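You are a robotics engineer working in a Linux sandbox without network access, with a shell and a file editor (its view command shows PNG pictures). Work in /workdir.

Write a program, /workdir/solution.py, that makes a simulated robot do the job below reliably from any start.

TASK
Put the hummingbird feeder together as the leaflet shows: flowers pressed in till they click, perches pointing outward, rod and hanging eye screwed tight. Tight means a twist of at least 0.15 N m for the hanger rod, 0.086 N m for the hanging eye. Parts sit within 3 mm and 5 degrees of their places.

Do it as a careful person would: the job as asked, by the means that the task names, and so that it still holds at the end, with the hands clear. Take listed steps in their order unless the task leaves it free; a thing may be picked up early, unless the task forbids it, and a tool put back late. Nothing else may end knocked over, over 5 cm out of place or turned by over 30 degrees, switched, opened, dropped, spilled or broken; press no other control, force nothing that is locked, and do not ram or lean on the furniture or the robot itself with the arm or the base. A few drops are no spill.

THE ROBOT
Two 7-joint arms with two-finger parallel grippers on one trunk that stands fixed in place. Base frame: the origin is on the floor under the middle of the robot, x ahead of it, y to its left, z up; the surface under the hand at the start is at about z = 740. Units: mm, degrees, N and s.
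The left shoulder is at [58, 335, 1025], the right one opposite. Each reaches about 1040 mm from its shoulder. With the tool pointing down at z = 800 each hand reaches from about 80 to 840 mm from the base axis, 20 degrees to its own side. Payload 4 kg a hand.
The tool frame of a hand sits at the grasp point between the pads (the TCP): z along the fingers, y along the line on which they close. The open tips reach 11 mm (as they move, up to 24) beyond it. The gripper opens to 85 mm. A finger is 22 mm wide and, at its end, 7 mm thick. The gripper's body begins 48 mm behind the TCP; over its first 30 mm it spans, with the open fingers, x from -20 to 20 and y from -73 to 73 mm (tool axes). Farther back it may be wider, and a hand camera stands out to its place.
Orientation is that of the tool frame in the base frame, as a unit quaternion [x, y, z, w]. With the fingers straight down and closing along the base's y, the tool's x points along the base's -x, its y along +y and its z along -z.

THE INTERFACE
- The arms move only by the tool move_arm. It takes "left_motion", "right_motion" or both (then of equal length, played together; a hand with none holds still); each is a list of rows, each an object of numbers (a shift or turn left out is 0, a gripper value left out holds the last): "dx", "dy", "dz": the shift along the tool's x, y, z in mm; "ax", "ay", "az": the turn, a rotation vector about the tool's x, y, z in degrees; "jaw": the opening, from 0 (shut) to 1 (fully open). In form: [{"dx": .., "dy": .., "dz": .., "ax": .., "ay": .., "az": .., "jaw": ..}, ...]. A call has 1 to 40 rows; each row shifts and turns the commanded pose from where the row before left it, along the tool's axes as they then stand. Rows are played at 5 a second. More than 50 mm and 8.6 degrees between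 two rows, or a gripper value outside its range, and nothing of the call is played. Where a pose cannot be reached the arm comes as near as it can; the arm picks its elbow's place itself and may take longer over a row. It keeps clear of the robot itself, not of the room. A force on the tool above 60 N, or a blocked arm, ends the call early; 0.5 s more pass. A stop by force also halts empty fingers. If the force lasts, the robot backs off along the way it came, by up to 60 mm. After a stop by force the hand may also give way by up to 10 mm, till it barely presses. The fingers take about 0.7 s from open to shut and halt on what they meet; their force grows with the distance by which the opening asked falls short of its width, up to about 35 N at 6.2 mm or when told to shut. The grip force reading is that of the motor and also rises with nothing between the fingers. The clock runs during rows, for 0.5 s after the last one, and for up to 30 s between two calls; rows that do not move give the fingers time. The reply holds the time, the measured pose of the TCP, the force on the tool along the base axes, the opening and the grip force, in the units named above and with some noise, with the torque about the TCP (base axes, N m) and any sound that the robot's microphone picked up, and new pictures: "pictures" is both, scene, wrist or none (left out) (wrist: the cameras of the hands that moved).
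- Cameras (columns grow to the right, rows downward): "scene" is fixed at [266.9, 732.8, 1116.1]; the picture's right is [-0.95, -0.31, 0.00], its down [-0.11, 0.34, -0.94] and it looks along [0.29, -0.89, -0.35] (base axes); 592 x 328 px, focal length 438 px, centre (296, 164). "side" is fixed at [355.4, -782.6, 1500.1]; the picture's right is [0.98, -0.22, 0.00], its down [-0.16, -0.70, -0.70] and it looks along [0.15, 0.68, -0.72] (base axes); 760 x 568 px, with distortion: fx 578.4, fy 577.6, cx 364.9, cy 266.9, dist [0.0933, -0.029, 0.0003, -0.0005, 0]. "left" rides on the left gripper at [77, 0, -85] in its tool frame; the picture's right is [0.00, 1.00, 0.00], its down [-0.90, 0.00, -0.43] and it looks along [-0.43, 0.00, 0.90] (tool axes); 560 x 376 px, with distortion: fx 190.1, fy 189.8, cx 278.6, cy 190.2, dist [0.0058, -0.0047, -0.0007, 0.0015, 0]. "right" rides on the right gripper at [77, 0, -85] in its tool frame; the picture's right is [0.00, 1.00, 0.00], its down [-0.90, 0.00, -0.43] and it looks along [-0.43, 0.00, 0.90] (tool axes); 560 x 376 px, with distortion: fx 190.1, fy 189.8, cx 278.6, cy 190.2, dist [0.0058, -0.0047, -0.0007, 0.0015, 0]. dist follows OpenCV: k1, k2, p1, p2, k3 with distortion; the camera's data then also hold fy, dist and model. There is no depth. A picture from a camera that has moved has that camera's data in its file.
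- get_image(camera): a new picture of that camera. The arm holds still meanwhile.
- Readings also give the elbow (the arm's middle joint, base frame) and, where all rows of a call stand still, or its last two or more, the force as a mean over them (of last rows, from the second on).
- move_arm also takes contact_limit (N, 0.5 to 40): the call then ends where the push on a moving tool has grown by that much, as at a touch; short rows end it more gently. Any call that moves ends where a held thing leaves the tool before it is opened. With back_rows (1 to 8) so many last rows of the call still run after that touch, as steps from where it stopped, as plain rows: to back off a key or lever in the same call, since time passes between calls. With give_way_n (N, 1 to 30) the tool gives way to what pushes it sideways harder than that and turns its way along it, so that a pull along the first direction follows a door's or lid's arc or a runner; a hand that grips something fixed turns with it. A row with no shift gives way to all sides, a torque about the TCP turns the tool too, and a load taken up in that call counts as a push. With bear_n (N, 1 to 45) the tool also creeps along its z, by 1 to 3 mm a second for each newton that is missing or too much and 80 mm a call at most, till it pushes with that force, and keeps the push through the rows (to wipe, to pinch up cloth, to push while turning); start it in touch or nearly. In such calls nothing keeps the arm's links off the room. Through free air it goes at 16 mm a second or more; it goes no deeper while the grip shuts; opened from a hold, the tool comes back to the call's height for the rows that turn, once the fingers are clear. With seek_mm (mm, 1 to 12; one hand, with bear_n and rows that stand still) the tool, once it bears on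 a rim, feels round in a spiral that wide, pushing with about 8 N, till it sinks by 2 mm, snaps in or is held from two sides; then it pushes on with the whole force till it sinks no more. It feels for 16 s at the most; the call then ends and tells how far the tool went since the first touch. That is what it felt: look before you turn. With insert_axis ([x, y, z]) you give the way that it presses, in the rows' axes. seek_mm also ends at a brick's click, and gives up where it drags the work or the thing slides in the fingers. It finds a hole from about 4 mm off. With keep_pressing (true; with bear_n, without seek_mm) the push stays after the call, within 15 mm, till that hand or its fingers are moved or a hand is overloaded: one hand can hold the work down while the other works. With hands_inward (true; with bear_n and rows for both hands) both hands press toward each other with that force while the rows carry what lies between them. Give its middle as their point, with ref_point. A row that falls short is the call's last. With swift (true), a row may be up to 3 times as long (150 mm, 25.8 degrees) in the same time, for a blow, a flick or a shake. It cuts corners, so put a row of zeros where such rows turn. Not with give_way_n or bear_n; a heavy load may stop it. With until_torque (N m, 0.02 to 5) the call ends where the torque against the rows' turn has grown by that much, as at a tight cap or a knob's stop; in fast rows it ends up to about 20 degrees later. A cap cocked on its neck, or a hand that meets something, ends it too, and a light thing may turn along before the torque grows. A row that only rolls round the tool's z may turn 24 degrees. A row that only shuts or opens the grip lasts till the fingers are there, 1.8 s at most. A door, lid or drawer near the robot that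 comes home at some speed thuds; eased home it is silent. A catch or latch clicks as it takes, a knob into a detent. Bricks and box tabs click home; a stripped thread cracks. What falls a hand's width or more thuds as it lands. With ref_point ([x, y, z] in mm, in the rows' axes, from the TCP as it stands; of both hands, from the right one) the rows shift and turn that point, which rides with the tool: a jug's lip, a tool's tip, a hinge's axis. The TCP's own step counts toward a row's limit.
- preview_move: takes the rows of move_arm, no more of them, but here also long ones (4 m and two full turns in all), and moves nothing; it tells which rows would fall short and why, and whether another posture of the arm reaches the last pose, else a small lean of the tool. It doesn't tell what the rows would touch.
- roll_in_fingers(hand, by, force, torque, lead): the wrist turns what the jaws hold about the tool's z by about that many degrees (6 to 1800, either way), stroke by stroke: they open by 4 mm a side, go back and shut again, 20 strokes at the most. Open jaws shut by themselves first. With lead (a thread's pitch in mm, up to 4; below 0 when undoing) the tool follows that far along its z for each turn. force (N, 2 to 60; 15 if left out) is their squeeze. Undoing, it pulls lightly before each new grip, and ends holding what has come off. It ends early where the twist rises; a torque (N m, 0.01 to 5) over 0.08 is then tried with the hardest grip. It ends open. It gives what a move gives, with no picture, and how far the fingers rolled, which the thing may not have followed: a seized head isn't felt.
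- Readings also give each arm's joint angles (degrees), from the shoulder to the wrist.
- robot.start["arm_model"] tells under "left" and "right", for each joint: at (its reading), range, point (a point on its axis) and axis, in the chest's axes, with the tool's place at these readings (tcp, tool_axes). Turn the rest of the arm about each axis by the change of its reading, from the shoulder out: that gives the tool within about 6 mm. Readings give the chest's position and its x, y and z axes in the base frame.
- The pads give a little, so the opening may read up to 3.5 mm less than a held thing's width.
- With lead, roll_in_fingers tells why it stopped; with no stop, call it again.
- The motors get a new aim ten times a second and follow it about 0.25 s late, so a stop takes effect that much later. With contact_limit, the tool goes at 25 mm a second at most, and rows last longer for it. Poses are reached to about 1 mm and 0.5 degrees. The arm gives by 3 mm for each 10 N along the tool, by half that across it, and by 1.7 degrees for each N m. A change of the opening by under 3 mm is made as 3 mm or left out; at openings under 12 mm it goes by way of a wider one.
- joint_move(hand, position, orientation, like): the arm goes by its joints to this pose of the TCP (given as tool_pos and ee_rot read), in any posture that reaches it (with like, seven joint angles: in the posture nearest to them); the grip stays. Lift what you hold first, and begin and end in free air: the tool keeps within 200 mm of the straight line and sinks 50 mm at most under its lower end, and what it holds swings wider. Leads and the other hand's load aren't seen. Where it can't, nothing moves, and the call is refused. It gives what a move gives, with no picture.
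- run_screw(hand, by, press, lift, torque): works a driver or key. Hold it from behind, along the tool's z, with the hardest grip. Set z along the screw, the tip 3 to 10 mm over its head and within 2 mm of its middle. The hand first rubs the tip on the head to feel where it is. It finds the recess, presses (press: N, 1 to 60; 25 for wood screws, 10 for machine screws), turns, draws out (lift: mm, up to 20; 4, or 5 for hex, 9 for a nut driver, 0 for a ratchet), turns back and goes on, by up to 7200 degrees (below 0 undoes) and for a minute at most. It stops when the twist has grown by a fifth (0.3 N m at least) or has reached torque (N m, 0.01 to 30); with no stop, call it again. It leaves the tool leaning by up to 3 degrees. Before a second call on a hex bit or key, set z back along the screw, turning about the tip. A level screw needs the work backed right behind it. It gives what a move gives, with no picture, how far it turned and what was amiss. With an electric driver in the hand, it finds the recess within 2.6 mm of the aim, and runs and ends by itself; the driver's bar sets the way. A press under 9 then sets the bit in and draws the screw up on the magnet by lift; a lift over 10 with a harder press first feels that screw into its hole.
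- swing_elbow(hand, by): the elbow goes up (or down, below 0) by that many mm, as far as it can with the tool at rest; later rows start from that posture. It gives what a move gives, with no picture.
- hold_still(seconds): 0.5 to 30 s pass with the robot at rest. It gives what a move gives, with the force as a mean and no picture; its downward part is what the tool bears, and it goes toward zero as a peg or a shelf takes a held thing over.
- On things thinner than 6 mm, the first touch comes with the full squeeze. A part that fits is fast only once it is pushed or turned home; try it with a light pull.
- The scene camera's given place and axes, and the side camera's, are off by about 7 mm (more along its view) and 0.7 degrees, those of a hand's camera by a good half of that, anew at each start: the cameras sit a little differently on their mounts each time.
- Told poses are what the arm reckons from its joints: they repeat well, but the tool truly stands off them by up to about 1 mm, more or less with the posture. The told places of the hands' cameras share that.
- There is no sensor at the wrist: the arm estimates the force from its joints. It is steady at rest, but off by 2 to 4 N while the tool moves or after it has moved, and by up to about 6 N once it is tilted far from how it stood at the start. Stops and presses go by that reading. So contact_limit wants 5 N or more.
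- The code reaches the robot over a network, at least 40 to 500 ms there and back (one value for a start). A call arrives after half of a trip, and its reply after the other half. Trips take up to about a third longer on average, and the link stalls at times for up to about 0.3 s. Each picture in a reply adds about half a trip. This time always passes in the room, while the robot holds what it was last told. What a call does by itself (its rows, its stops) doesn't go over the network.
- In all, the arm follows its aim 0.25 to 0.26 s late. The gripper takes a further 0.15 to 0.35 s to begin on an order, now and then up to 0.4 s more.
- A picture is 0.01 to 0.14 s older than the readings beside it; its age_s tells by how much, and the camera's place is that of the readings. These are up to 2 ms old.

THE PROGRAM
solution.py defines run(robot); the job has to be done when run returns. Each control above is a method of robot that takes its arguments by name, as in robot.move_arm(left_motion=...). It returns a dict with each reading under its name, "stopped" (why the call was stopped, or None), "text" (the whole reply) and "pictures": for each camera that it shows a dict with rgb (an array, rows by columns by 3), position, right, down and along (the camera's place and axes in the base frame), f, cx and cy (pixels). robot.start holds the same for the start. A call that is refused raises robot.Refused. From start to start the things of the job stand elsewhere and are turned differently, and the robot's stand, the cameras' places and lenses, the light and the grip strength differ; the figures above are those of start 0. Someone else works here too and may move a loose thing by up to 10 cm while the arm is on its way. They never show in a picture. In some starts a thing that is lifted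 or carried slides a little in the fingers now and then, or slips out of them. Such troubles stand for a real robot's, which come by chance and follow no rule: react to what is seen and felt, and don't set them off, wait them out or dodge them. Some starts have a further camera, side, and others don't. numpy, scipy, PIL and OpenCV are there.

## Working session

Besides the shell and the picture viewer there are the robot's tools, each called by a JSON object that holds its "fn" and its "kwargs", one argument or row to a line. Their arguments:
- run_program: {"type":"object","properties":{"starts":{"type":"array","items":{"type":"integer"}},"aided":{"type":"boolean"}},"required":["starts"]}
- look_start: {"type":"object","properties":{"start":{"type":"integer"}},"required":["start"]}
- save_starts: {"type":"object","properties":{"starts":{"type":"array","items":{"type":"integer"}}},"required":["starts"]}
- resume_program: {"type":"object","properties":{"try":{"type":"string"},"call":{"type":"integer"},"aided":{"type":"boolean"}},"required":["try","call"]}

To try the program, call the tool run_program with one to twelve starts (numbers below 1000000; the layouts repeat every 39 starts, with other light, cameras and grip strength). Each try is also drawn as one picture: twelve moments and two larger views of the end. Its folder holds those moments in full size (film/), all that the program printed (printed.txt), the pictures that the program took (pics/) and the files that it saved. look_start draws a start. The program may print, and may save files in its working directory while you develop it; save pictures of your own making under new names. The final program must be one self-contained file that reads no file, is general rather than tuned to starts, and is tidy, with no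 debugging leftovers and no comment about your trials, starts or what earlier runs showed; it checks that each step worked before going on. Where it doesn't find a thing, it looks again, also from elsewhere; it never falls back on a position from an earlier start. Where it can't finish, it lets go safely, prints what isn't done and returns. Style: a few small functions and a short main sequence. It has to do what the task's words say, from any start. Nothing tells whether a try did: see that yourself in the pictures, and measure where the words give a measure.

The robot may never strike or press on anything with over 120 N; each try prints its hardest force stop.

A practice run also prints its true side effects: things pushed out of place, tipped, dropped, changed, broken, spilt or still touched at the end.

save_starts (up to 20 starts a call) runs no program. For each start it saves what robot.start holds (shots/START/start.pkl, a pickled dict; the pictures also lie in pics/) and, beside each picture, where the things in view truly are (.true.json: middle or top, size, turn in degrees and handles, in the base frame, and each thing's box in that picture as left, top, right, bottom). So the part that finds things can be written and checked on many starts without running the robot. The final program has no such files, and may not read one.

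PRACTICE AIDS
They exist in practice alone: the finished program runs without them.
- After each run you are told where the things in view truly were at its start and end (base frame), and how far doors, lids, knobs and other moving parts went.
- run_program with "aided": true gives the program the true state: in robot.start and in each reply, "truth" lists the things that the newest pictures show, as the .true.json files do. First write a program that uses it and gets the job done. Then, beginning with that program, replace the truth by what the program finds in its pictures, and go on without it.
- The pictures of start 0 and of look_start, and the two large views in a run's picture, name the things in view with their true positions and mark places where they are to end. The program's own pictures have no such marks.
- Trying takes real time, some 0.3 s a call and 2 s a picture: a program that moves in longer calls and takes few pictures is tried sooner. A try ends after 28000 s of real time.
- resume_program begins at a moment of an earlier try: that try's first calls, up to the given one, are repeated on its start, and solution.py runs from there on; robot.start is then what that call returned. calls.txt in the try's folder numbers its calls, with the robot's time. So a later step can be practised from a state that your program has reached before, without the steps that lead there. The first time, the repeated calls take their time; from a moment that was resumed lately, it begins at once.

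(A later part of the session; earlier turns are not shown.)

```bash
cd /workdir && cat act.py | sed -n 420,1000p
```

```text
    def stopovers(self, part, rest, goals):
        """Goals on free ground in easy reach at which a part rests this way."""
        places, found = box(range(self.edge + 100, 700, 20), range(-460, 461, 20), [TABLE]), []
        room, terrain = np.minimum(open_ground(self.things(), places) - part.radius, 110), Terrain(self.things())
        for hand in self.hands:
            place = places[np.argmax(room - 0.25 * abs(norm((places - hand.shoulder)[:, :2], axis=1) - 490)
                                     - 0.1 * abs(places[:, 1] - 150 * hand.side))]
            for yaw in part.yaws[::2] if upright(rest) else range(0, 360, 30):
                stop = Thing(part, part.lying(rot('z', yaw) @ rest, place))
                cost = 6 + min(plan(other, stop, terrain, goals).cost for other in self.hands)
                found += [Goal(stop.frame @ spin, cost) for spin in (part.spins if upright(rest) else [np.eye(4)])]
        return found

    def best_plan(self, things, goals):
        """The best plan for one of these things; those that lie in the feeder's way come first."""
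        terrains = {thing: Terrain([other for other in self.things() if apart(other.frame, thing.frame) > 1])
                    for thing in things}
        return min((plan(hand, thing, terrains[thing], goals) for hand in self.hands for thing in things),
                   key=lambda choice: choice.cost + 0.3 * min(apart(choice.thing.frame, self.feeder), 170))

    def choose(self, part, goals, count):
        """A plan for a part: straight to a goal, or else by way of standing or lying on free ground."""
        things = sorted((thing for thing in self.loose if thing.part is part), key=lambda thing: -thing.score)[:count]
        if not things:
            return None
        rests = [*part.rests[:2], things[0].frame[:3, :3]]
        for enough in (15, 45, 45, np.inf):
            choice = self.best_plan(things, goals)
            if choice.cost < enough:
                return choice
            if rests:
                goals = goals + self.stopovers(part, rests.pop(0), goals)

    def approach(self, part, goals, count=1):
        """Look at a part from close by until a plan for it stands."""
        looked, searched = None, False
        for _ in range(6):
            choice = self.choose(part, goals, count)
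            log(self.hand, 'plan', choice)  #DBG
            if not choice and searched:
                break
            if not choice:
                self.search()
                searched = True
            elif (looked is not None and choice.hand is self.hand and choice.thing.score > 0.55
                  and norm(choice.thing.middle - looked) < 25):
                return choice
            else:
                self.use(choice.hand)
                tool = self.viewpoint(choice.thing, (choice.start @ inverse(choice.hold.frame))[:3, :3])
                aside = 70 * np.sign((self.hand.aim[:3, 3] - tool[:3, 3]) @ tool[:3, 1] or 1)
                first = self.look(tool @ pose((0, aside, -25)), gap=choice.hold.width + PLAY)
                self.notice([self.look(tool), first])
                looked = choice.thing.middle
        raise Trouble(f'found no way to take the {part.name}')

    def pick(self, choice):
        hand, part, width = self.hand, choice.thing.part, choice.hold.width
        tool = choice.start @ inverse(choice.hold.frame)
        depth = apply(choice.start, part.points)[:, 2].max() - apply(tool, hand_shape(width)[0])[:, 2].min()
        self.travel(raised(tool, depth + 5), gap=width + PLAY)
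        if hand.lower(tool) > 2.5:
            raise Trouble(f'the fingers met something beside the {part.name}')
        frame = inverse(hand.tool) @ choice.start
        frame = shifted(frame, (0, -apply(frame, UP * choice.hold.height)[1], 0))
        hand.jaws(0)
        if not (2 if part is EYE else max(width - 4.5, 2)) < hand.gap < width + 2.5:
            raise Trouble(f'the fingers missed the {part.name}')
        hand.load = Load(part, frame, choice.start)

    def release(self):
        self.hand.jaws(min(85, self.hand.gap + PLAY))
        self.hand.load = None

    def put_down(self, frame):
        """Set the load down on the table."""
        hand, part = self.hand, self.hand.load.part
        tool = frame @ inverse(hand.load.frame)
        self.travel(raised(tool, 10))
        hand.lower(raised(tool, -1.5))
        self.release()
        self.loose.append(Thing(part, frame))

    def let_go(self):
        """Put back what the hand holds, and open it."""
        if self.hand.load:
            self.put_down(self.hand.load.origin)
        else:
            self.release()

    def persist(self, action, *arguments, attempts=7):
        """Do an action; after trouble, see how things stand and try it again."""
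        for attempt in range(attempts):
            try:
                if attempt:
                    place = self.hand.aim[:3, 3]
                    self.let_go()
                    self.look_around(place)
                return action(self, *arguments)
            except Trouble as trouble:
                log(self.hand, 'TROUBLE', trouble)  #DBG
                if attempt + 1 == attempts:
                    raise
                print(f'Trying again: {trouble}.')


# ---------------------------------------------------------------- the steps

STROKE = 228  # degrees of screwing with one grip
TRIALS = [0 * UP] + [rot('z', 30 * k) @ (2.2 + 2 * (k % 2), 0, 0) for k in (*range(0, 12, 2), *range(1, 12, 2))]


def fetch(bench, part, goals, count=1):
    """Get a part into the hand in a way in which it can be brought to one of the goals; tells which."""
    for _ in range(5):
        choice = bench.approach(part, goals, count)
        bench.pick(choice)
        bench.loose.remove(choice.thing)
        if any(choice.goal is goal for goal in goals):
            return choice.goal
        bench.put_down(choice.goal.frame)
    raise Trouble(f'the {part.name} would not stand up')


def site_bowl(bench):
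    """Have the bowl stand where both hands reach it and the feeder has room."""
    if not any(thing.part is BOWL for thing in bench.loose):
        bench.search()
        raise Trouble('the bowl was not found')
    bowl = best(thing for thing in bench.loose if thing.part is BOWL)
    places = np.r_[[bowl.frame[:3, 3]], box(range(max(340, bench.edge + 100), 620, 10), range(-200, 201, 10), [TABLE])]
    room = np.min([open_ground([thing], places) + {COVER: 50, LEAFLET: -15}.get(thing.part, 0)
                   for thing in bench.things(bowl)], axis=0)
    spans = np.array([norm((places - hand.shoulder)[:, :2], axis=1) for hand in bench.hands])
    merit = np.minimum(room, 140) - np.maximum(spans.max(0) - 610, 0) - 0.02 * norm(places - places[0], axis=1)
    log(bench.hand, 'site', places[0], merit[0], places[merit.argmax()], merit.max())  #DBG
    if merit[0] < merit.max() - 15:
        bench.put_down(fetch(bench, BOWL, [Goal(pose(places[merit.argmax()]) @ spin) for spin in SPINS]).frame)
        bowl = bench.loose[-1]
    bench.loose.remove(bowl)
    bench.feeder, bench.mounted = bowl.frame @ inverse(UNDER_COVER), [(BOWL, UNDER_COVER)]


def insert(bench, step, goal):
    """Bring the load over its seat and lower it until it rests there, feeling round for the way in."""
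    hand, part, seat = bench.hand, step.part, inverse(bench.feeder) @ goal.frame

    def tool(height, aside=0):
        return shifted(bench.feeder @ seat @ inverse(hand.load.frame), UP * height + aside)

    lookout = tool(step.entry + 18)
    if part is COVER:  # it hides the bowl from above
        lookout = lookout @ pose((-30, 170 * np.sign((hand.aim - lookout)[:3, 3] @ lookout[:3, 1] or 1), 0))
    bench.refit(bench.look(lookout))
    if part is COVER:
        bench.travel(tool(step.entry + 18))
    for aside in TRIALS:
        hand.go(raised(hand.aim, max(0, (tool(step.entry + 3) - hand.aim)[2, 3])), tool(step.entry + 3, aside))
        if part is PERCH:  # the feeder would tip before a miss is felt
            hand.lower(tool(step.entry - 5, aside))
            hand.play([{}], look=True)
            if bench.refit(hand.view()) > 2.5:
                break
        short = hand.lower(tool(0.5 if part is PERCH else -2, aside))
        log(hand, 'inserted', part.name, short, aside)  #DBG
        if short < step.proud + 4.5:
            if part is COVER:
                bench.feeder = pose(bench.feeder[:3, 3], rot('z', heading((hand.tool @ hand.load.frame)[:3, 0])))
            hand.load = None
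            return
    raise Trouble(f'the {part.name} did not go in')


def leave(bench, seat):
    bench.release()


def press_flower(bench, seat):
    """Push the flower home with the shut finger tips."""
    hand = bench.hand
    bench.release()
    top = hand.stance(apply(bench.feeder @ seat, UP * (19.8 + tip_reach(0))), hand.roll(hand.aim))
    bench.travel(raised(top, 6))
    hand.jaws(0)
    for force in (25, 38):
        height = hand.bear(force, [{}] * 7) - top[2, 3]
        log(hand, 'pressed', height, hand.heard)  #DBG
        if -3 < height < (2 if 'snap' in hand.heard else 0.7):
            return
    raise Trouble('a flower did not click')


def check_perch(bench, seat):
    bench.release()
    view = bench.look(bench.viewpoint(Thing(PERCH, bench.feeder @ seat), bench.hand.aim[:3, :3]))
    bench.refit(view)
    perch = confirm([view], Thing(PERCH, bench.feeder @ seat))
    log(bench.hand, 'perch', untwist(inverse(bench.feeder @ seat) @ perch.frame), perch.score)  #DBG
    if perch.score < 0.35 or not bench.sits(perch, seat):
        raise Trouble('a perch does not sit on its peg')


def stroke(bench, degrees, force):
    """Screw in while pressing, slowly lest a jolt swing the perches, and let go; tells the tool's height."""
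    hand = bench.hand
    height = hand.bear(force, [{'az': 6}] * (degrees // 6) + [{}] * 2)
    bench.feeder = pose((*hand.aim[:2, 3], bench.feeder[2, 3]), bench.feeder[:3, :3])
    hand.jaws(38)
    return height


def turn_back(bench, height, degrees):
    """Centre the open fingers on the feeder, ready for a stroke; tells how far the feeder has turned."""
    hand = bench.hand
    tool = hand.stance(apply(bench.feeder, UP * height), 180 + hand.side * degrees / 2)
    if apart(hand.aim, tool) > 5:
        bench.travel(tool, gap=38)
    hand.go(raised(hand.aim, 4), tool, look=True)
    view = hand.view()
    spin = bench.spin(view)
    bench.feeder = bench.feeder @ pose(axes=rot('z', spin))
    bench.refit(view)
    hand.go(pose(apply(bench.feeder, UP * (height - 2)), hand.aim[:3, :3]))
    return spin


def screw_rod(bench, seat):
    """Turn the rod by its collar with the palm on its top until it sinks no more, then hard."""
    hand, palm, heights = bench.hand, seat[2, 3] + 128.5 - 48, [20]
    if hand.gap < 10:
        stroke(bench, STROKE, 8)
    for _ in range(18):
        turn_back(bench, palm + heights[-1] + 7, STROKE)
        seated = pose(apply(bench.feeder, UP * palm), hand.aim[:3, :3])
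        touched = hand.lower(raised(seated, -4)) > 2
        hand.jaws(0)
        if not (touched and 14 < hand.gap < 20):
            raise Trouble('the rod does not stand on the stud')
        if len(heights) > 2 and heights[-1] < 1 and heights[-3] - heights[-1] < 0.5:
            return stroke(bench, 72, 30)
        heights.append(stroke(bench, STROKE, 14) - seated[2, 3])
        log(hand, 'rod', heights[-1])  #DBG
    raise Trouble('the rod does not screw down')


def screw_eye(bench, seat):
    """Turn the eye until the whole feeder, pressed on the table, turns along."""
    hand, ring = bench.hand, seat[2, 3] + 18 + tip_reach(4.2)
    if hand.gap < 10:
        stroke(bench, STROKE, 9)
    for degrees in (360 - STROKE, STROKE) * 9:  # the way back is half a turn, to meet the ring's plane again
        spin = turn_back(bench, ring + 3, degrees)
        log(hand, 'eye', spin)  #DBG
        if abs(spin) > 22:
            return
        hand.jaws(0)
        if hand.gap < 2:
            raise Trouble('the eye does not sit on the rod')
        stroke(bench, degrees, 9)
    raise Trouble('the eye does not screw down')


def swung_perches(bench):
    """The seats of the perches that do not point straight outward, as seen from two sides."""
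    seats, swings = [seat for part, seat in bench.mounted if part is PERCH], {}
    for roll in (270, 90) if bench.hand.roll(bench.hand.aim) > 180 else (90, 270):
        view = bench.look(bench.hand.stance(apply(bench.feeder, UP * 200), roll), gap=85)
        bench.refit(view)
        for k, seat in enumerate(seats):
            frame, support = refine([view], PERCH, bench.feeder @ seat, (3, 3, 0, 0, 0, 10))
            swing = heading((inverse(bench.feeder @ seat) @ frame)[:3, 0])
            swings[k] = max(swings.get(k, (0, 0)), (support * view.shows(PERCH, frame), swing))
    log(bench.hand, 'swings', *swings.values())  #DBG
    if min(swings.values())[0] < 0.4:
        raise Trouble('a perch was not seen on its peg')
    return [seats[k] for k, (_, swing) in swings.items() if abs(swing) > 3.5]


def square_perches(bench):
    """Check that the perches still point outward, and pinch those square that have swung."""
    seats = swung_perches(bench)
    for seat in seats:
        perch = Thing(PERCH, bench.feeder @ seat)
        choice = bench.best_plan([perch], [Goal(perch.frame)])
        if choice.hold:
            bench.use(choice.hand)
            bench.refit(bench.look(bench.viewpoint(perch, (perch.frame @ inverse(choice.hold.frame))[:3, :3])))
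            bench.pick(choice._replace(start=bench.feeder @ seat))
            bench.release()
    if seats and swung_perches(bench):
        raise Trouble('a perch does not point outward')


def mount(bench, step):
    """Put one part on its seat, unless it is there already, and finish it off."""
    part, taken = step.part, [seat for other, seat in bench.mounted if other is step.part]
    seats = [seat for seat in step.seats if not any(seat is other for other in taken)]
    there = [(thing, seat) for thing in bench.loose for seat in seats if thing.part is part and bench.sits(thing, seat)]
    if there:
        thing, seat = there[0]
        bench.loose.remove(thing)
    else:
        spins = part.spins if part is PERCH else SPINS
        goal = fetch(bench, part, [Goal(bench.feeder @ seat @ spin, 0, seat, step.lean, step.roll)
                                   for seat in seats for spin in spins], len(seats))
        seat, bench.hand.heard = goal.seat, ''
        insert(bench, step, goal)
    bench.mounted.append((part, seat))
    try:
        bench.persist(step.finish, seat, attempts=4 if part in (ROD, EYE) else 1)
    except Trouble:
        bench.mounted.pop()
        bench.loose.append(Thing(part, raised(bench.feeder @ seat, step.proud / 2)))
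        raise


def around(place, count=1):
    return [pose(axes=rot('z', 90 * k)) @ pose(place) for k in range(count)]


STEPS = (
    Step(COVER, around((0, 0, 0)), 47, 0, leave, 21),
    Step(FLOWER, around((47, 0, 13), 4), 9, 3, press_flower),
    Step(PERCH, around((86.5, 0, 11), 4), 15, 0, check_perch),
    Step(WASHER, around((0, 0, 29)), 18, 0, leave),
    Step(ROD, around((0, 0, 37)), 10, 6, screw_rod, 1, STROKE / 2),
    Step(MOAT, around((0, 0, 127)), 39, 0, leave),
    Step(EYE, around((0, 0, 157)), 9, 3, screw_eye, 1, STROKE / 2),
)


def run(robot):
    bench, todo = Bench(robot), [step for step in STEPS for _ in step.seats]
    try:
        bench.survey()
        bench.persist(site_bowl)
        while todo:
            bench.persist(mount, todo[0])
            todo.pop(0)
        bench.persist(square_perches, attempts=3)
        print('The feeder is put together.')
    except Trouble as trouble:
        print(f'Not done: {trouble}. Parts left:', ', '.join(step.part.name for step in todo) or 'none')
        with suppress(Trouble):
            bench.let_go()
    with suppress(Trouble):
        bench.park()
```

```bash
cd /workdir && cat see.py
```

```text
"""Puts the hummingbird feeder together: cover, flowers, perches, washer, rod, moat and eye.

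The parts are found by fitting models to their outlines in the pictures of the hand cameras.
Grasps and paths are planned over a height map of all that stands on the table.
Poses are 4 x 4 matrices in the base frame; a part's origin is the middle of its foot.
"""
from collections import namedtuple
from contextlib import suppress
from copy import copy
from functools import lru_cache
from itertools import product

import cv2
import numpy as np
from scipy.optimize import least_squares
from scipy.spatial import KDTree
from scipy.spatial.transform import Rotation

TABLE = 740.0
UP = np.array([0.0, 0.0, 1.0])
norm, inverse = np.linalg.norm, np.linalg.inv


class Trouble(Exception):
    """A step did not work."""


# ---------------------------------------------------------------- geometry

def rot(axis, degrees):
    """Rotation matrix about 'x', 'y', 'z' or a unit vector."""
    if isinstance(axis, str):
        axis = np.eye(3)['xyz'.index(axis)]
    return cv2.Rodrigues(np.radians(degrees) * np.asarray(axis, float))[0]


def pose(place=(0, 0, 0), axes=np.eye(3)):
    frame = np.eye(4)
    frame[:3, :3], frame[:3, 3] = axes, place
    return frame


def apply(frame, points):
    return np.asarray(points, float) @ frame[:3, :3].T + frame[:3, 3]


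def shifted(frame, shift):
    return pose(frame[:3, 3] + shift, frame[:3, :3])


def raised(frame, height):
    return shifted(frame, UP * height)


def twist(six):
    """The pose for a shift (mm) and a rotation vector (degrees)."""
    return pose(six[:3], cv2.Rodrigues(np.radians(np.asarray(six[3:], float)))[0])


def untwist(frame):
    return np.r_[frame[:3, 3], Rotation.from_matrix(frame[:3, :3]).as_rotvec(degrees=True)]


def heading(vector):
    return np.degrees(np.arctan2(vector[..., 1], vector[..., 0]))


def angle(a, b):
    return np.degrees(np.arccos(np.clip(a @ b, -1, 1)))


def upright(frame):
    return frame[2, 2] > 0.99


def apart(a, b):
    """The level distance between two poses."""
    return norm(a[:2, 3] - b[:2, 3])


def lathe(*profile, at=(0, 0), sides=32):
    """Points of a convex body of revolution, given as (radius, height) pairs."""
    a = np.arange(sides) * 2 * np.pi / sides
    return np.concatenate([np.c_[at[0] + r * np.cos(a), at[1] + r * np.sin(a), np.full(sides, z)]
                           for r, z in profile])


def box(xs, ys, zs):
    return np.array(list(product(xs, ys, zs)), float)


def fourfold(*pieces):
    return [piece @ rot('z', 90 * k).T for k in range(4) for piece in pieces]


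def torus(radius, thick, height, sides=16):
    """An upright ring in the x-z plane, as convex pieces."""
    section = lathe((thick, 0), at=(radius, 0), sides=8)
    cuts = [section @ rot('y', 360 * k / sides).T + [0, 0, height] for k in range(sides + 1)]
    return [np.r_[a, b] for a, b in zip(cuts, cuts[1:])]


# ---------------------------------------------------------------- the parts

SPINS = np.array([pose(axes=rot('z', yaw)) for yaw in range(0, 360, 10)])
ASLANT = range(-175, 180, 10)

# A way to take a part: across `width` at `height` on its axis, the tips one of `depths` beyond that point.
# `yaws` turn the closing line about the part's axis, `leans` turn the tool about the closing line.
Grip = namedtuple('Grip', 'height width depths yaws leans', defaults=((90, 270), range(-180, 180, 10)))


class Part:
    """A shape of convex pieces that looks the same `fold` times in a turn about its axis.
    `rests` are the ways it can lie, as (tilt, spin); the first is half way between up and down."""

    def __init__(self, name, colour, pieces, grips=(), rests=(), fold=36, hue=None):
        self.name, self.colour, self.pieces, self.grips, self.hue = name, colour, pieces, grips, hue
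        self.points = np.concatenate(pieces)
        self.radius = norm(self.points[:, :2], axis=1).max()
        self.middle = np.array([0, 0, self.points[:, 2].max() / 2])
        self.rests = [np.eye(3)] + [rot('x', tilt) @ rot('z', spin) for tilt, spin in rests]
        self.yaws = range(0, 360 // fold, 10)
        self.spins = SPINS[::36 // fold]

    def lying(self, axes, place, floor=TABLE):
        """The pose on a floor with these axes, the middle over a place."""
        return pose((*(place[:2] - (axes @ self.middle)[:2]), floor - (self.points @ axes[2]).min()), axes)


BOWL = Part('bowl', 'white', [lathe((50, 0), (66, 11), (69.5, 24), (69.6, 37), sides=64),
                              lathe((3.7, 37), (3.7, 64), (2.7, 76), sides=12)],
            [Grip(52, 7.4, [11], leans=(0, -10, 10, -20, 20))])
COVER = Part('cover', 'red', [lathe((75.3, 0.5), (75.3, 10.8), sides=72), lathe((16, 11), (16, 29))]
             + fourfold(box((60, 97.9), (-9.5, 9.5), (6.1, 10.8)), box((83.2, 89.8), (-3.3, 3.3), (11, 26)),
                        lathe((9, 11), (9, 22), at=(47, 0), sides=12)),
             [Grip(21, 32, (8, 5), [45], (0, -10, 10, -20, 20))], fold=4)
FLOWER = Part('flower', 'gold', [lathe((2.8, 0), (3.8, 3), (3.8, 12), sides=12),
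                                 lathe((12.3, 11), (12.7, 19), (12, 19.8))],
              [Grip(15.5, 25.4, (5, 3, 0))], [(90, 0), (50, 0), (180, 0)], hue=48)
PERCH = Part('perch', 'green', [box((-8, 8), (-8, 8), (0, 16)), box((8, 37), (-2.75, 2.75), (0.5, 5)),
                                lathe((1.3, -20.8), (2.65, -18.6), (2.65, 18.6), (1.3, 20.8), sides=10)
                                @ rot('x', 90).T + [37.5, 0, 2.65]],
             [Grip(9, 16, (6, 3, 0, -3), (0, 180)), Grip(11, 16, (4, 1, -2), leans=ASLANT)],
             [(60, -90), (160, -90), (90, 16), (-90, -16), (90, 90)], fold=1)
WASHER = Part('washer', 'black', [lathe((12.4, 0), (12.9, 0.5), (12.9, 7.5), (12.4, 8))],
              [Grip(4, 25.8, (2, 0))], [(90, 0)])
ROD = Part('rod', 'gold', [lathe((11.4, 0), (12.4, 1), (12.4, 14.2), (11.4, 15.2)),
                           lathe((3.7, 15), (3.7, 87), sides=12), lathe((8.7, 87), (8.7, 90)),
                           lathe((2.7, 90), (2.7, 128.5), sides=12)],
           [Grip(109, 5.4, (16, 8), leans=range(-40, 41, 10)), Grip(45, 7.4, (7, 4))], [(93, 0)], hue=41)
MOAT = Part('moat', 'red', [lathe((24.2, 0), (26.9, 2.8), (26.9, 25.5), (26.2, 26.2), sides=48),
                            lathe((7, 26), (7, 30), sides=12)], [Grip(18, 53.8, [8])], [(90, 0), (169, 0)])
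EYE = Part('eye', 'gold', [lathe((10.7, 0), (11.7, 1), (11.7, 12.6), (11.2, 13.2)),
                           lathe((8, 13), (5, 16), sides=12)] + torus(11.9, 2.1, 27.4),
           [Grip(27.4, 4.2, [10.4], [0], [0]), Grip(27.4, 28, (8, 4), leans=ASLANT), Grip(7, 23.4, (7, 4), leans=ASLANT)],
           [(90, 0), (90, 45), (90, -45), (90, 90), (108, 0)], fold=2, hue=41)
RACK = Part('rack', 'wood', [box((-115, 115), (-20, 20), (0, 6))]
            + [lathe((8.7, 6), (8.7, 20), at=(x, 0), sides=12) for x in (-90, -30, 30, 90)], fold=2)
LEAFLET = Part('leaflet', 'white', [np.r_[box([k * 13.5], (-210, 210), [k * 26.5]),
                                          box([k * 13.5 + 13.5], (-210, 210), [k * 26.5 + 26.5])]
                                    for k in range(10)])
PADS = Part('pads', 'black', [box((-11, 9), (42.5 * side, 46 * side), (-2, 10)) for side in (1, -1)])
LOOSE = (COVER, BOWL, MOAT, PERCH, WASHER, ROD, EYE, FLOWER)

# Per colour: hue range, least saturation, and the mix of R, G and B that falls across its outline.
Colour = namedtuple('Colour', 'hues saturation mix')
COLOURS = {
    'red': Colour((-40, 12), 0.2, (1, -1, 0)),
    'wood': Colour((12, 31), 0.25, (1, 0, -1)),
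    'gold': Colour((32, 66), 0.30, (0, 1, -1)),
    'green': Colour((75, 195), 0.10, (-1, 0, 0)),
    'white': Colour((195, 290), 0.07, (-0.7, 0, 1)),
    'black': Colour((-60, 300), 0.0, (-1, 0, 0)),
}


def tip_reach(gap):
    """How far the finger tips stand beyond the TCP at an opening."""
    return np.sqrt(57.15 ** 2 - (gap / 2 - 5.5) ** 2) - 32.5


def gripper_pieces(gap):
    """The gripper as convex pieces in the tool frame."""
    tip, y = tip_reach(gap), gap / 2
    finger = [np.r_[box((-11, 11), (y, y + 7.5), (tip - 38, tip)), box((-8, 8), (y + 13,), (tip - 38, tip - 25))],
              box((-14, 14), (y + 1, y + 28), (tip - 55, tip - 38)),
              np.r_[box((-20, 20), (y, y + 14), (tip - 50, tip - 40)), box((-20, 20), (5, 20), (-90, -75))],
              np.r_[box((-14, 14), (y + 18, y + 31), (tip - 55, tip - 42)),
                    box((-14, 14), (y / 1.6 + 28, y / 1.6 + 47), (-95, -80))]]
    return finger + [piece * [1, -1, 1] for piece in finger] + [
        box((-20, 20), (-40, 40), (-70, -48)), lathe((40, -68), (40, -75), sides=16)]


# ---------------------------------------------------------------- pictures

CAMERA = pose((77, 0, -85), rot('y', -25.4) @ rot('z', 90))


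def on_table(places):
    return (abs(places[..., 0] - 600) < 400) & (abs(places[..., 1] + 50) < 750)


class View:
    """An undistorted picture of a hand camera, in which the table is neutral grey."""

    def __init__(self, picture, mount, gap):
        self.focal = np.array([picture['f'], picture.get('fy', picture['f'])])
        self.centre = np.array([picture['cx'], picture['cy']])
        lens = np.array([[self.focal[0], 0, self.centre[0]], [0, self.focal[1], self.centre[1]], [0, 0, 1]])
        self.shape = picture['rgb'].shape[:2]
        maps = cv2.initUndistortRectifyMap(lens, np.array(picture.get('dist', [0.0] * 5), float), None, lens,
                                           self.shape[::-1], cv2.CV_32FC1)
        rgb = cv2.remap(np.float32(picture['rgb']), *maps, cv2.INTER_CUBIC, borderMode=cv2.BORDER_REPLICATE)
        axes = Rotation.from_matrix(np.array([picture[k] for k in ('right', 'down', 'along')]).T).as_matrix()
        self.told = pose(picture['position'], axes)
        self.mount_at(mount)
        self.free = np.zeros(self.shape, bool)
        self.free[2:-2, 2:-2] = True
        self.free = self.without(gripper_pieces(gap), self.told @ inverse(CAMERA)).free
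        self.rgb = cv2.GaussianBlur(rgb / self.table_colour(np.maximum(cv2.blur(rgb, (5, 5)), 1)), (0, 0), 0.6)
        self.cache = {}

    def mount_at(self, mount):
        self.frame = self.told @ mount
        self.back = inverse(self.frame)

    def table_colour(self, rgb):
        """The table's colour at each pixel; its tint drifts smoothly with shade and glare."""
        pixels = np.indices(self.shape)[::-1].transpose(1, 2, 0)
        u, v = np.float32((pixels - self.centre) / self.shape[::-1] * 2).transpose(2, 0, 1)
        terms = np.dstack([u ** 0, u, v, u * u, u * v, v * v])
        plain = self.free & (rgb.min(2) > 0.55 * rgb.max(2)) & (rgb.max(2) > 35) & (rgb[..., 2] < 0.97 * rgb[..., 0])
        plain = (plain & on_table(self.cast(pixels, TABLE)))[::6, ::6]
        plain |= plain.sum() < 60
        seen, basis = rgb[::6, ::6][plain], terms[::6, ::6][plain]
        tint = np.log(seen / seen[:, 1:2])
        drift = np.vstack([np.median(tint, 0), np.zeros((5, 3))])
        for _ in range(4):
            weighted = basis.T / (1 + (norm(tint - basis @ drift, axis=1) / 0.04) ** 4)
            drift = np.linalg.solve(weighted @ basis + np.diag([1e-3, 4, 4, 8, 8, 8]), weighted @ tint)
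        return np.float32(np.median(seen[:, 1]) * np.exp(terms @ drift))

    def project(self, points):
        local = apply(self.back, points)
        return local[..., :2] / np.maximum(local[..., 2:], 8.0) * self.focal + self.centre

    def cast(self, pixels, height):
        """Where the rays through pixels meet the level plane at a height."""
        flat = (np.asarray(pixels, float) - self.centre) / self.focal
        ray = np.concatenate([flat, np.ones_like(flat[..., :1])], -1) @ self.frame[:3, :3].T
        return self.frame[:3, 3] + ray * (height - self.frame[2, 3]) / np.minimum(ray[..., 2:], -0.02)

    def range(self, frame):
        return norm(frame[:3, 3] - self.frame[:3, 3])

    def paint(self, pieces, frame, fine=1, corner=(0, 0), shape=None):
        """A body's silhouette, in the whole picture or in a window of it."""
        mask = np.zeros(np.multiply(self.shape if shape is None else shape, fine), np.uint8)
        pixels = (self.project(apply(frame, np.concatenate(pieces))) - corner + 0.5) * fine - 0.5
        pixels = np.int32(np.round(np.clip(pixels, -2e3 * fine, 2e3 * fine) * 8))
        for piece in np.split(pixels, np.cumsum([len(piece) for piece in pieces])[:-1]):
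            cv2.fillConvexPoly(mask, cv2.convexHull(piece), 1, shift=3)
        return mask

    def without(self, pieces, frame):
        """The view with what a body hides left out."""
        view = copy(self)
        view.free = self.free & (cv2.dilate(self.paint(pieces, frame), np.ones((5, 5), np.uint8)) == 0)
        return view

    def sample(self, layer, points):
        """A layer's values where points appear, and zero where they are out of sight."""
        u, v = np.moveaxis(np.int32(np.clip(self.project(points).round(), 0, np.subtract(self.shape[::-1], 1))), -1, 0)
        return layer[v, u] * self.free[v, u]

    def shows(self, part, frame):
        """The share of a part that is in sight."""
        return self.sample(self.free, apply(frame, part.points)).mean()

    def mask(self, colour):
        if colour not in self.cache:
            hue, saturation, value = cv2.split(cv2.cvtColor(np.maximum(self.rgb, 1e-3), cv2.COLOR_RGB2HSV))
            (low, high), least, _ = COLOURS[colour]
            mask = ((hue - low) % 360 <= high - low) & (saturation >= least)
            if colour in ('green', 'black'):
                shade = value / cv2.blur(cv2.morphologyEx(value, cv2.MORPH_CLOSE, np.ones((71, 71))), (9, 9))
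                green = (self.rgb[..., 1] > 1.15 * self.rgb[..., 0]) & (self.rgb[..., 1] > self.rgb[..., 2])
                mask &= shade < 0.85 if colour == 'green' else (shade < 0.5) & (saturation < 0.35) & ~green
            if colour == 'gold':  # shaded brass is as brown as wood, but comes in thin strips
                wide = cv2.dilate(cv2.morphologyEx(self.mask('wood'), cv2.MORPH_OPEN, np.ones((6, 6))), np.ones((9, 9)))
                mask |= self.mask('wood') > wide
            self.cache[colour] = np.uint8(mask & (value > (0.4 if colour == 'white' else 0.04)))
        return self.cache[colour]

    def layers(self, colour):
        """The colour's contrast channel and its softened mask."""
        if (colour, 'layers') not in self.cache:
            self.cache[colour, 'layers'] = (self.rgb @ np.float32(COLOURS[colour].mix),
                                            cv2.GaussianBlur(np.float32(self.mask(colour)), (0, 0), 1.0))
        return self.cache[colour, 'layers']

    def patches(self, colour):
        """A label for each patch of a colour."""
        mask = self.mask(colour) & self.free
        return cv2.connectedComponents(cv2.morphologyEx(mask, cv2.MORPH_CLOSE, np.ones((3, 3))))[1] * mask

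    def match(self, part, frame):
        """How well a part's silhouette and the patches of its colour under it cover each other."""
        labels, body = self.patches(part.colour), (self.paint(part.pieces, frame) > 0) & self.free
        both = body & (labels > 0)
        if not both.any():
            return 0.0
        share = both.sum() / (body | np.isin(labels, np.unique(labels[both]))).sum()
        red, green, blue = self.rgb[both].mean(0)
        return share * (1 - min(0.3, 0.03 * abs(60 * (green - blue) / (red - blue) - part.hue)) if part.hue else 1)


def outline(view, pieces, frame):
    """Points of a body's visible outline (in its own frame), their pixels and outward normals."""
    points, normals = [], []
    for piece in pieces:
        pixels = view.project(apply(frame, piece))
        hull = cv2.convexHull(np.float32(pixels), returnPoints=False)[:, 0]
        sides = pixels[np.roll(hull, -1)] - pixels[hull]
        length = norm(sides, axis=1) + 1e-9
        along = np.arange(0.75, min(length.sum(), 3000), 1.5)
        k = np.searchsorted(np.cumsum(length), along)
        share = (1 - (np.cumsum(length)[k] - along) / length[k])[:, None]
        points.append(piece[hull[k]] * (1 - share) + piece[np.roll(hull, -1)[k]] * share)
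        normals.append(sides[k][:, ::-1] * [1, -1] / length[k, None])
    points, normals = np.concatenate(points), np.concatenate(normals)
    pixels = view.project(apply(frame, points))
    keep = view.sample(view.free, apply(frame, points))
    if keep.any():
        corner = np.floor(pixels[keep].min(0)) - 4
        body = view.paint(pieces, frame, 3, corner, np.int32(pixels[keep].max(0) - corner + 5)[::-1])
        for out in (0.9, 2.2):
            probe = np.int32((pixels[keep] + out * normals[keep] - corner + 0.5) * 3)
            keep[keep] = body[probe[:, 1], probe[:, 0]] == 0
    return points[keep], pixels[keep], normals[keep]


def find_edges(view, colour, pixels, normals, span):
    """How far along the normals the colour's edge lies, and whether there is one."""
    contrast, inside = view.layers(colour)
    steps = np.arange(-span - 2, span + 2.01, 0.5)
    where = np.float32(pixels[:, None] + steps[:, None] * normals[:, None])
    profile = cv2.remap(contrast, where, None, cv2.INTER_CUBIC, borderMode=cv2.BORDER_REPLICATE)
    member = cv2.remap(inside, where, None, cv2.INTER_LINEAR)
    fall = profile[:, 2:-4] - profile[:, 4:-2]
    rank = fall[:, 1:] * np.clip(member[:, 1:-6] - 0.6 * member[:, 7:], 0, 1) / (1 + (steps[4:-3] / span) ** 2)
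    k, rows = rank[:, :-1].argmax(1) + 2, np.arange(len(pixels))
    fall = np.pad(fall, ((0, 0), (1, 1)), 'edge')
    k = np.clip(k + np.argmax([fall[rows, k + d] for d in (-1, 0, 1)], 0) - 1, 1, fall.shape[1] - 2)
    before, peak, after = (fall[rows, k + d] for d in (-1, 0, 1))
    nudge = np.clip(0.5 * (before - after) / np.minimum(before - 2 * peak + after, -1e-6), -1, 1)
    return steps[k + 2] + 0.5 * nudge, rank.max(1) > 0.008


def fit(sightings, place, spread, spans=(6, 4, 2.5, 1.5, 1.5)):
    """Move models onto their outlines. `sightings` are (view, part) pairs, and `place(x, k)` gives
    the pose in sighting k for the parameters x, which are expected within `spread` of zero.
    Returns x and, for each sighting, the share of the outline that lies on an edge."""
    spread = np.asarray(spread, float)
    x, loose, support = np.zeros(len(spread)), spread > 0, np.zeros(len(sightings))
    for span in spans:
        slopes, misses = [np.zeros((0, loose.sum()))], [np.zeros(0)]
        for k, (view, part) in enumerate(sightings):
            points, pixels, normals = outline(view, part.pieces, place(x, k))
            if len(points) < 6:
                continue
            miss, seen = find_edges(view, part.colour, pixels, normals, span)
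            support[k] = np.mean(seen & (abs(miss) < 1.3))
            slope = [((view.project(apply(place(x + 0.01 * unit, k), points)) - pixels) * normals).sum(1) / 0.01
                     for unit in np.eye(len(x))[loose]]
            slopes.append(np.transpose(slope)[seen])
            misses.append(miss[seen])
        slope, miss, step = np.concatenate(slopes), np.concatenate(misses), np.zeros(loose.sum())
        stiffness = spread[loose] ** -2
        for _ in range(4):
            weighted = slope.T / (1 + ((miss - slope @ step) / (0.45 * span)) ** 2)
            step = np.linalg.solve(weighted @ slope + np.diag(stiffness), weighted @ miss - stiffness * x[loose])
        x[loose] += step
    return x, support


SLIDING, PROPPED = (9, 9, 0, 0, 0, 12), (9, 9, 6, 12, 12, 12)


def refine(views, part, frame, spread=SLIDING, axes=np.eye(3), **options):
    """Fit one part's pose; `spread` is its freedom along and about `axes` (mm, degrees)."""
    pivot = pose(apply(frame, part.middle), axes)
    rest = inverse(pivot) @ frame
    x, support = fit([(view, part) for view in views], lambda x, k: pivot @ twist(x) @ rest, spread, **options)
    return pivot @ twist(x) @ rest, support.mean()


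# ---------------------------------------------------------------- finding things

class Thing:
    """A part somewhere, and how well the pictures bear that out."""

    def __init__(self, part, frame, score=1.0):
        self.part, self.frame, self.score = part, frame, score
        self.middle = apply(frame, part.middle)

    def clashes(self, other):
        return norm((self.middle - other.middle)[:2]) < (20 if self.part.colour == other.part.colour else 12)


def best(things):
    return max(things, key=lambda thing: thing.score)


def guesses(view, part, patch, floor):
    """Poses of a part on a floor that match a patch of pixels: the best for each way of lying."""
    corner = np.maximum(patch.min(0) - 25, 0)
    shape = (np.minimum(patch.max(0) + 25, view.shape[::-1]) - corner)[::-1]
    free = view.free[corner[1]:, corner[0]:][:shape[0], :shape[1]]
    centre, found = patch.mean(0), []
    for rest in part.rests:
        matches = []
        for yaw in part.yaws if abs(rest[2, 2]) > 0.99 else range(0, 360, 20):
            frame = part.lying(rot('z', yaw) @ rest, view.cast(centre, floor + 12), floor)
            for _ in range(3):
                body = view.paint(part.pieces, frame, 1, corner, shape) & free
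                area = body.sum()
                if not 0.3 < area / len(patch) < 3:
                    break
                both = body[tuple((patch - corner).T[::-1])].sum()
                matches.append(Thing(part, frame, both / (area + len(patch) - both)))
                drawn = np.argwhere(body).mean(0)[::-1] + corner
                frame = shifted(frame, view.cast(centre, floor + 12) - view.cast(drawn, floor + 12))
            if not matches:
                break
        found += [best(matches)] if matches else []
    return [thing for thing in found if thing.score > 0.4 and view.shows(part, thing.frame) > 0.6]


def confirm(views, guess, spread=SLIDING):
    """Fit a guess to the nearest views that show it, and rate the result."""
    part, frame = guess.part, guess.frame
    views = sorted((view for view in views if view.shows(part, frame) > 0.6), key=lambda view: view.range(frame))[:3]
    if not views:
        return Thing(part, frame, 0)
    frame, support = refine(views, part, frame, spread)
    score = np.median([view.match(part, frame) for view in views]) * (0.5 + 0.5 * support) + 0.04 * upright(frame)
    if spread is PROPPED:
        sunk = max(TABLE - apply(frame, part.points)[:, 2].min(), 0)
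        frame, score = raised(frame, sunk), score - 0.07 - 0.03 * sunk - (len(views) < 2)
    return Thing(part, frame, score)


def detect(view, views, parts, known):
    """The things that explain the coloured patches of a view, borne out by `views`."""
    things = []
    decks = [(apply(thing.frame, thing.part.pieces[0])[:, 2].max(), view.paint(thing.part.pieces[:1], thing.frame))
             for thing in known if thing.part in (COVER, RACK)]
    for colour in dict.fromkeys(part.colour for part in parts):
        labels = view.patches(colour)
        areas = np.bincount(labels.ravel())
        for thing in known:
            if thing.part.colour in (colour, 'white'):
                labels[cv2.dilate(view.paint(thing.part.pieces, thing.frame), np.ones((7, 7))) > 0] = 0
        for label in np.flatnonzero(np.bincount(labels.ravel(), minlength=len(areas))[1:] > 20 + 0.1 * areas[1:]) + 1:
            patch = np.argwhere(labels == label)[:, ::-1]
            if not on_table(view.cast(patch.mean(0), TABLE + 30)):
                continue
            floors = [TABLE] + [floor for floor, deck in decks if deck[labels == label].mean() > 0.5]
            rivals = [guess for part in parts if part.colour == colour
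                      for floor in floors for guess in guesses(view, part, patch, floor)]
            rivals = [confirm(views, guess) for guess in sorted(rivals, key=lambda guess: -guess.score)[:6]]
            if rivals and len(views) > 1 and best(rivals).score < 0.8:
                rivals += [confirm(views, rival, PROPPED) for rival in sorted(rivals, key=lambda rival: -rival.score)[:3]]
            things += [best(rivals)] if rivals else []
    return things


def gather(views, parts, known, expected=()):
    """The things that the views show besides the known ones; of rival readings the best is kept."""
    things = []

    def enter(thing):
        rivals = [other for other in things + known if thing.clashes(other)]
        if thing.score > 0.45 and all(thing.score > other.score and other not in known for other in rivals):
            things[:] = [other for other in things if other not in rivals] + [thing]

    for colour in dict.fromkeys(part.colour for part in parts):
        clear = views
        for thing in known:
            if thing.part.colour == colour:  # its patches would run together with those of a neighbour
                clear = [view.without(thing.part.pieces, thing.frame) for view in clear]
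        for thing in expected:
            if thing.part.colour == colour:
                enter(confirm(clear, thing))
        for view in views:
            sure = [thing for thing in things if thing.score > 0.85]
            for thing in detect(view, clear, [part for part in parts if part.colour == colour], known + sure):
                enter(thing)
    return things


def find_leaflet(views):
    """The leaflet's pose: the one that covers most paper and least else."""
    probes = box((-1.5, -0.5, 0.5, 1.5, 3, 5), np.linspace(-272.5, 272.5, 23), [0])
    probes = probes @ [[13.5, 0, 26.5], [0, 1, 0], [0, 0, 0]]
    inside = (probes[:, 0] > 0) & (abs(probes[:, 1]) < 210)
    probes[:, 2] = np.maximum(probes[:, 2], 0)
    frames = [pose((x, y, TABLE), rot('z', yaw))
              for x, y, yaw in product(range(650, 1000, 15), range(-300, 301, 25), range(-20, 21, 5))]
    points = np.array([apply(frame, probes) for frame in frames])
    paper = sum(view.sample(np.int32(view.mask('white') | view.mask('red')), points) for view in views)
    other = sum(np.int32(view.sample(view.free, points)) for view in views) - paper
    votes = np.where(inside, paper - 2 * other, -paper).sum(1)
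    return refine(views, LEAFLET, frames[np.argmax(votes)], (20, 20, 0, 0, 0, 4), spans=(16, 12, 8, 5, 3))[0]


def find_edge(views):
    """The x at which the table begins."""
    xs = np.arange(150, 450, 10)
    points = box(xs, range(-400, 401, 20), [TABLE]).reshape(len(xs), -1, 3)
    beyond = sum(view.sample(np.int32(view.mask('wood') | view.mask('black') | view.mask('white')) - 0.5, points)
                 for view in views).sum(1)
    return xs[beyond >= 0].max(initial=150) + 10


def pads_seen(view):
    """The pixel at which a view shows the middle between the open pads."""
    view, tool = copy(view), view.told @ inverse(CAMERA)
    view.free = np.pad(np.ones(np.subtract(view.shape, 2), bool), 1)
    return view.project(refine([view], PADS, tool, (5, 5, 5, 0, 0, 0), tool[:3, :3], spans=(5, 3, 2, 1.5))[0][:3, 3])


def calibrate(views, known):
    """Find how a camera sits on its mount: its views have to agree on where things stand,
    and to show the fingers where they are."""
    seen = [(view, thing) for view in views for thing in detect(view, [view], LOOSE, known)
            if upright(thing.frame) and thing.score > 0.6 and view.shows(thing.part, thing.frame) > 0.8]
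    column = None
    for tolerance in (30, 8):
        middles = np.array([thing.middle for _, thing in seen])
        pixels = [view.project(middle) for (view, _), middle in zip(seen, middles)]
        weight = np.array([(250 / view.range(thing.frame)) ** 2 * thing.score for view, thing in seen])
        same = np.array([[a.part is b.part and apart(a.frame, b.frame) < tolerance for _, b in seen] for _, a in seen])
        average = same * weight ** 2 / (same @ weight ** 2)[:, None]

        def misfit(six):
            for view in views:
                view.mount_at(twist(six))
            places = np.array([view.cast(pixel, z) for (view, _), pixel, z in zip(seen, pixels, middles[:, 2])])
            middle = views[0].project((views[0].told @ inverse(CAMERA))[:3, 3])[0]
            return np.r_[((places - average @ places)[:, :2] * weight[:, None]).ravel(),
                         six / [30, 30, 50, 2, 2, 2], [middle - (column or middle)] * 20]

        six = least_squares(misfit, np.zeros(6), loss='soft_l1', f_scale=0.4).x
        misfit(six)
        column = np.median([pads_seen(view)[0] for view in views])
        seen = [(view, confirm([view], Thing(thing.part, shifted(thing.frame, view.cast(pixel, middle[2]) - middle))))
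                for (view, thing), pixel, middle in zip(seen, pixels, middles)]
    return twist(six)
```

```bash
cd /workdir && cat lv.py dbg.py build.py xlib.py; cat x2.py; ls runs | tail -20
```

```text
"""lv.py run t0 t1 [all]: compact log between times;  lv.py run: the troubles"""
import sys,re
L=open(f'runs/{sys.argv[1]}/log.txt').read().splitlines()
def t(l): return float(l[1:l.index('|')]) if l.startswith('[') and '|' in l[:10] else -1
def c(l):
    l=re.sub(r'\|\d+\]',']',l); l=re.sub(r' +',' ',l).replace("'swift': False",'').replace("'swift': True",'sw').replace("'pictures': 'wrist'",'pic').replace("'contact_limit'",'cl').replace('[ ','[')
    l=re.sub(r'stopped in row \d+ \(\w+ hand\): the force on the tool changed.*?lies?|stopped in row \d+ \(\w+ hand\): the force on the tool changed by as much as was asked; the commanded pose now l?','TOUCH',l)
    l=re.sub(r' Tz=\S+ q7=\S+','',l); l=re.sub(r'(play \d+ \{.*?\}) \[.*?\]',r'\1',l); l=re.sub(r'\.0\b','',l); l=l.replace('{, ','{').replace(', }','}').replace('{}','')
    return l[:int(sys.argv[5]) if len(sys.argv)>5 else 230]
if len(sys.argv)==2: print(*[c(l) for l in L if 'TROUBLE' in l],sep='\n')
else:
    for l in L:
        if float(sys.argv[2])<=t(l)<=float(sys.argv[3]) and (len(sys.argv)>4 and re.search(sys.argv[4],l) or len(sys.argv)==4 and ' play ' not in l and ' notice ' not in l): print(c(l))
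import numpy as _np, time as _time
_np.set_printoptions(precision=2,suppress=True,linewidth=200)
_T0=_time.time()
def _f(x):
    n=type(x).__name__
    if n=='Thing': return f"{x.part.name}{x.frame[:3,3].round(1)} y{_np.degrees(_np.arctan2(x.frame[1,0],x.frame[0,0])):.0f} t{_np.degrees(_np.arccos(min(1,x.frame[2,2]))):.0f} s{x.score:.2f}"
    if n=='Plan' and not x.hold: return 'no plan'
    if n=='Plan':
        t=x.start@_np.linalg.inv(x.hold.frame); g=x.goal.frame
        return f"cost {x.cost:.1f} {x.hand.name} {_f(x.thing)} w{x.hold.width} hc{x.hold.cost:.1f} lean {_np.degrees(_np.arccos(min(1,-t[2,2]))):.0f} roll {x.hand.roll(t):.0f} -> {g[:3,3].round()} t{_np.degrees(_np.arccos(min(1,g[2,2]))):.0f} {'seat' if x.goal.seat is not None else 'ground'}"
    if isinstance(x,(list,tuple)): return '['+'; '.join(map(_f,x))+']'
    if isinstance(x,float): return f'{x:.2f}'
    return str(x)
def log(h,tag,*a):
    r=h.reply; s=f"[{r['clock']}|{_time.time()-_T0:.0f}] {h.name[0]} {tag} "+' '.join(map(_f,a))
    if tag=='play':
        s+=f" p={h.tool[:3,3]} roll={h.roll(h.tool):.0f} gap={h.gap} F={r[h.name+'_force']} Tz={r[h.name+'_torque'][2]} q7={r[h.name+'_joint angles'][6]} {r.get('heard') or ''} {(r['stopped'] or '')[:110]}"
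        if 'seek_mm' in s or 'short' in r['text']: s+=' TEXT '+' '.join(l for l in r['text'].split('\n') if not l.startswith(('left_','right_','chest','clock')))[:400]
        if r.get('truth') and h.load: s+=' TRUTH '+str([(t['centre'],t['yaw'],t['tilt']) for t in r['truth'] if h.load.part.name in t['name'] and _np.linalg.norm(_np.array(t['centre'])-h.tool[:3,3])<90])
        elif r.get("truth") and "bear_n" in s: s+=" "+truths(h)
    open('log.txt','a').write(s+'\n')
def truths(h):
    T=h.reply.get('truth') or []; c=[t for t in T if 'cover' in t['name']]
    if not c: return ''
    c=c[0]; near=[t for t in T if _np.hypot(t['centre'][0]-c['centre'][0],t['centre'][1]-c['centre'][1])<125]
    return f"TRUE cover {c['centre']} y{(c['yaw']-45)%90} t{c['tilt']} perch {[(t['yaw']-c['yaw']+90)%90-45 for t in near if 'perch' in t['name']]} "+' '.join(f"{t['name'].split()[-1]}{t['centre']}y{t['yaw']}" for t in near if t['name'].split()[-1] in('rod','eye'))
import sys,re
final=sys.argv[1:]==['final']
see=open('see.py').read(); act=open('act.py').read()
act=act.replace('from see import *  #DBG\n','').replace('from dbg import log, truths  #DBG\n','' if final else open('dbg.py').read())
s=see.rstrip()+'\n\n\n'+act.lstrip()
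if final: s=''.join(l for l in s.splitlines(True) if '#DBG' not in l)
if sys.argv[1:] and not final: s+='\n\n'+open(sys.argv[1]).read()
open('solution.py','w').write(s); compile(s,'solution.py','exec'); print(len(s.splitlines()),'lines')
def resumed(robot, mounts, feeder, yaw, upto, hand=0):
    if 'arm_model' not in robot.start:
        robot.start['arm_model']={'left':{'point':[0,[58,335,0]]},'right':{'point':[0,[58,-335,0]]}}
    b=Bench(robot)
    for h,m in zip(b.hands,mounts): h.mount=twist(np.array(m,float))
    b.hand=b.hands[hand]
    b.feeder=pose((*feeder,769),rot('z',yaw)); b.mounted=[(BOWL,UNDER_COVER)]+[(s.part,seat) for s in STEPS[:upto] for seat in s.seats]
    b.edge=250
    return b
M7=([-0.76,1.7,9.32,0.5,0.12,-0.45],[3.95,-3.32,5.65,-0.27,0.14,-0.44])
def regrip(b,seat,above):
    h,palm=b.hand,80.5
    at=lambda z: pose(apply(b.feeder@seat,UP*(palm+z)),h.aim[:3,:3])
    h.go(at(above+2)); above=h.lower(at(-3))+1; h.jaws(0); return above,at(0)[2,3]
def resumed(robot, mounts, feeder, yaw, upto, hand=0):
    if 'arm_model' not in robot.start:
        robot.start['arm_model']={'left':{'point':[0,[58,335,0]]},'right':{'point':[0,[58,-335,0]]}}
    b=Bench(robot)
    for h,m in zip(b.hands,mounts): h.mount=twist(np.array(m,float))
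    b.hand=b.hands[hand]
    b.feeder=pose((*feeder,769),rot('z',yaw)); b.mounted=[(BOWL,UNDER_COVER)]+[(s.part,seat) for s in STEPS[:upto] for seat in s.seats]
    b.edge=250
    return b
M7=([-0.76,1.7,9.32,0.5,0.12,-0.45],[3.95,-3.32,5.65,-0.27,0.14,-0.44])
def regrip(b,seat,above):
    h,palm=b.hand,80.5
    at=lambda z: pose(apply(b.feeder@seat,UP*(palm+z)),h.aim[:3,:3])
    h.go(at(above+2)); above=h.lower(at(-3))+1; h.jaws(0); return above,at(0)[2,3]
def run(robot):
    b=resumed(robot,M7,(347.7,158.1),23.2,5); h=b.hand; seat=STEPS[4].seats[0]; above=5.3
    for az,n,f in ((24,12,8),(6,38,8),(6,38,8),(4,15,30),(4,15,30),(6,38,14),(8,36,8),(24,12,8)):
        above,z=regrip(b,seat,above)
        log(h,'rod',az,n,f,above,h.bear(f,[{'az':az}]*n+[{}]*2)-z)
        log(h,'spin',turn_back(b,seat,80.5+above,az*n,32))
015_start2
016_start0
017_start10
017_start2
017_start4
017_start5
017_start6
017_start7
017_start8
017_start9
018_start7
019_start7
020_start10
020_start11
020_start12
020_start13
020_start14
020_start15
020_start17
020_start4
```

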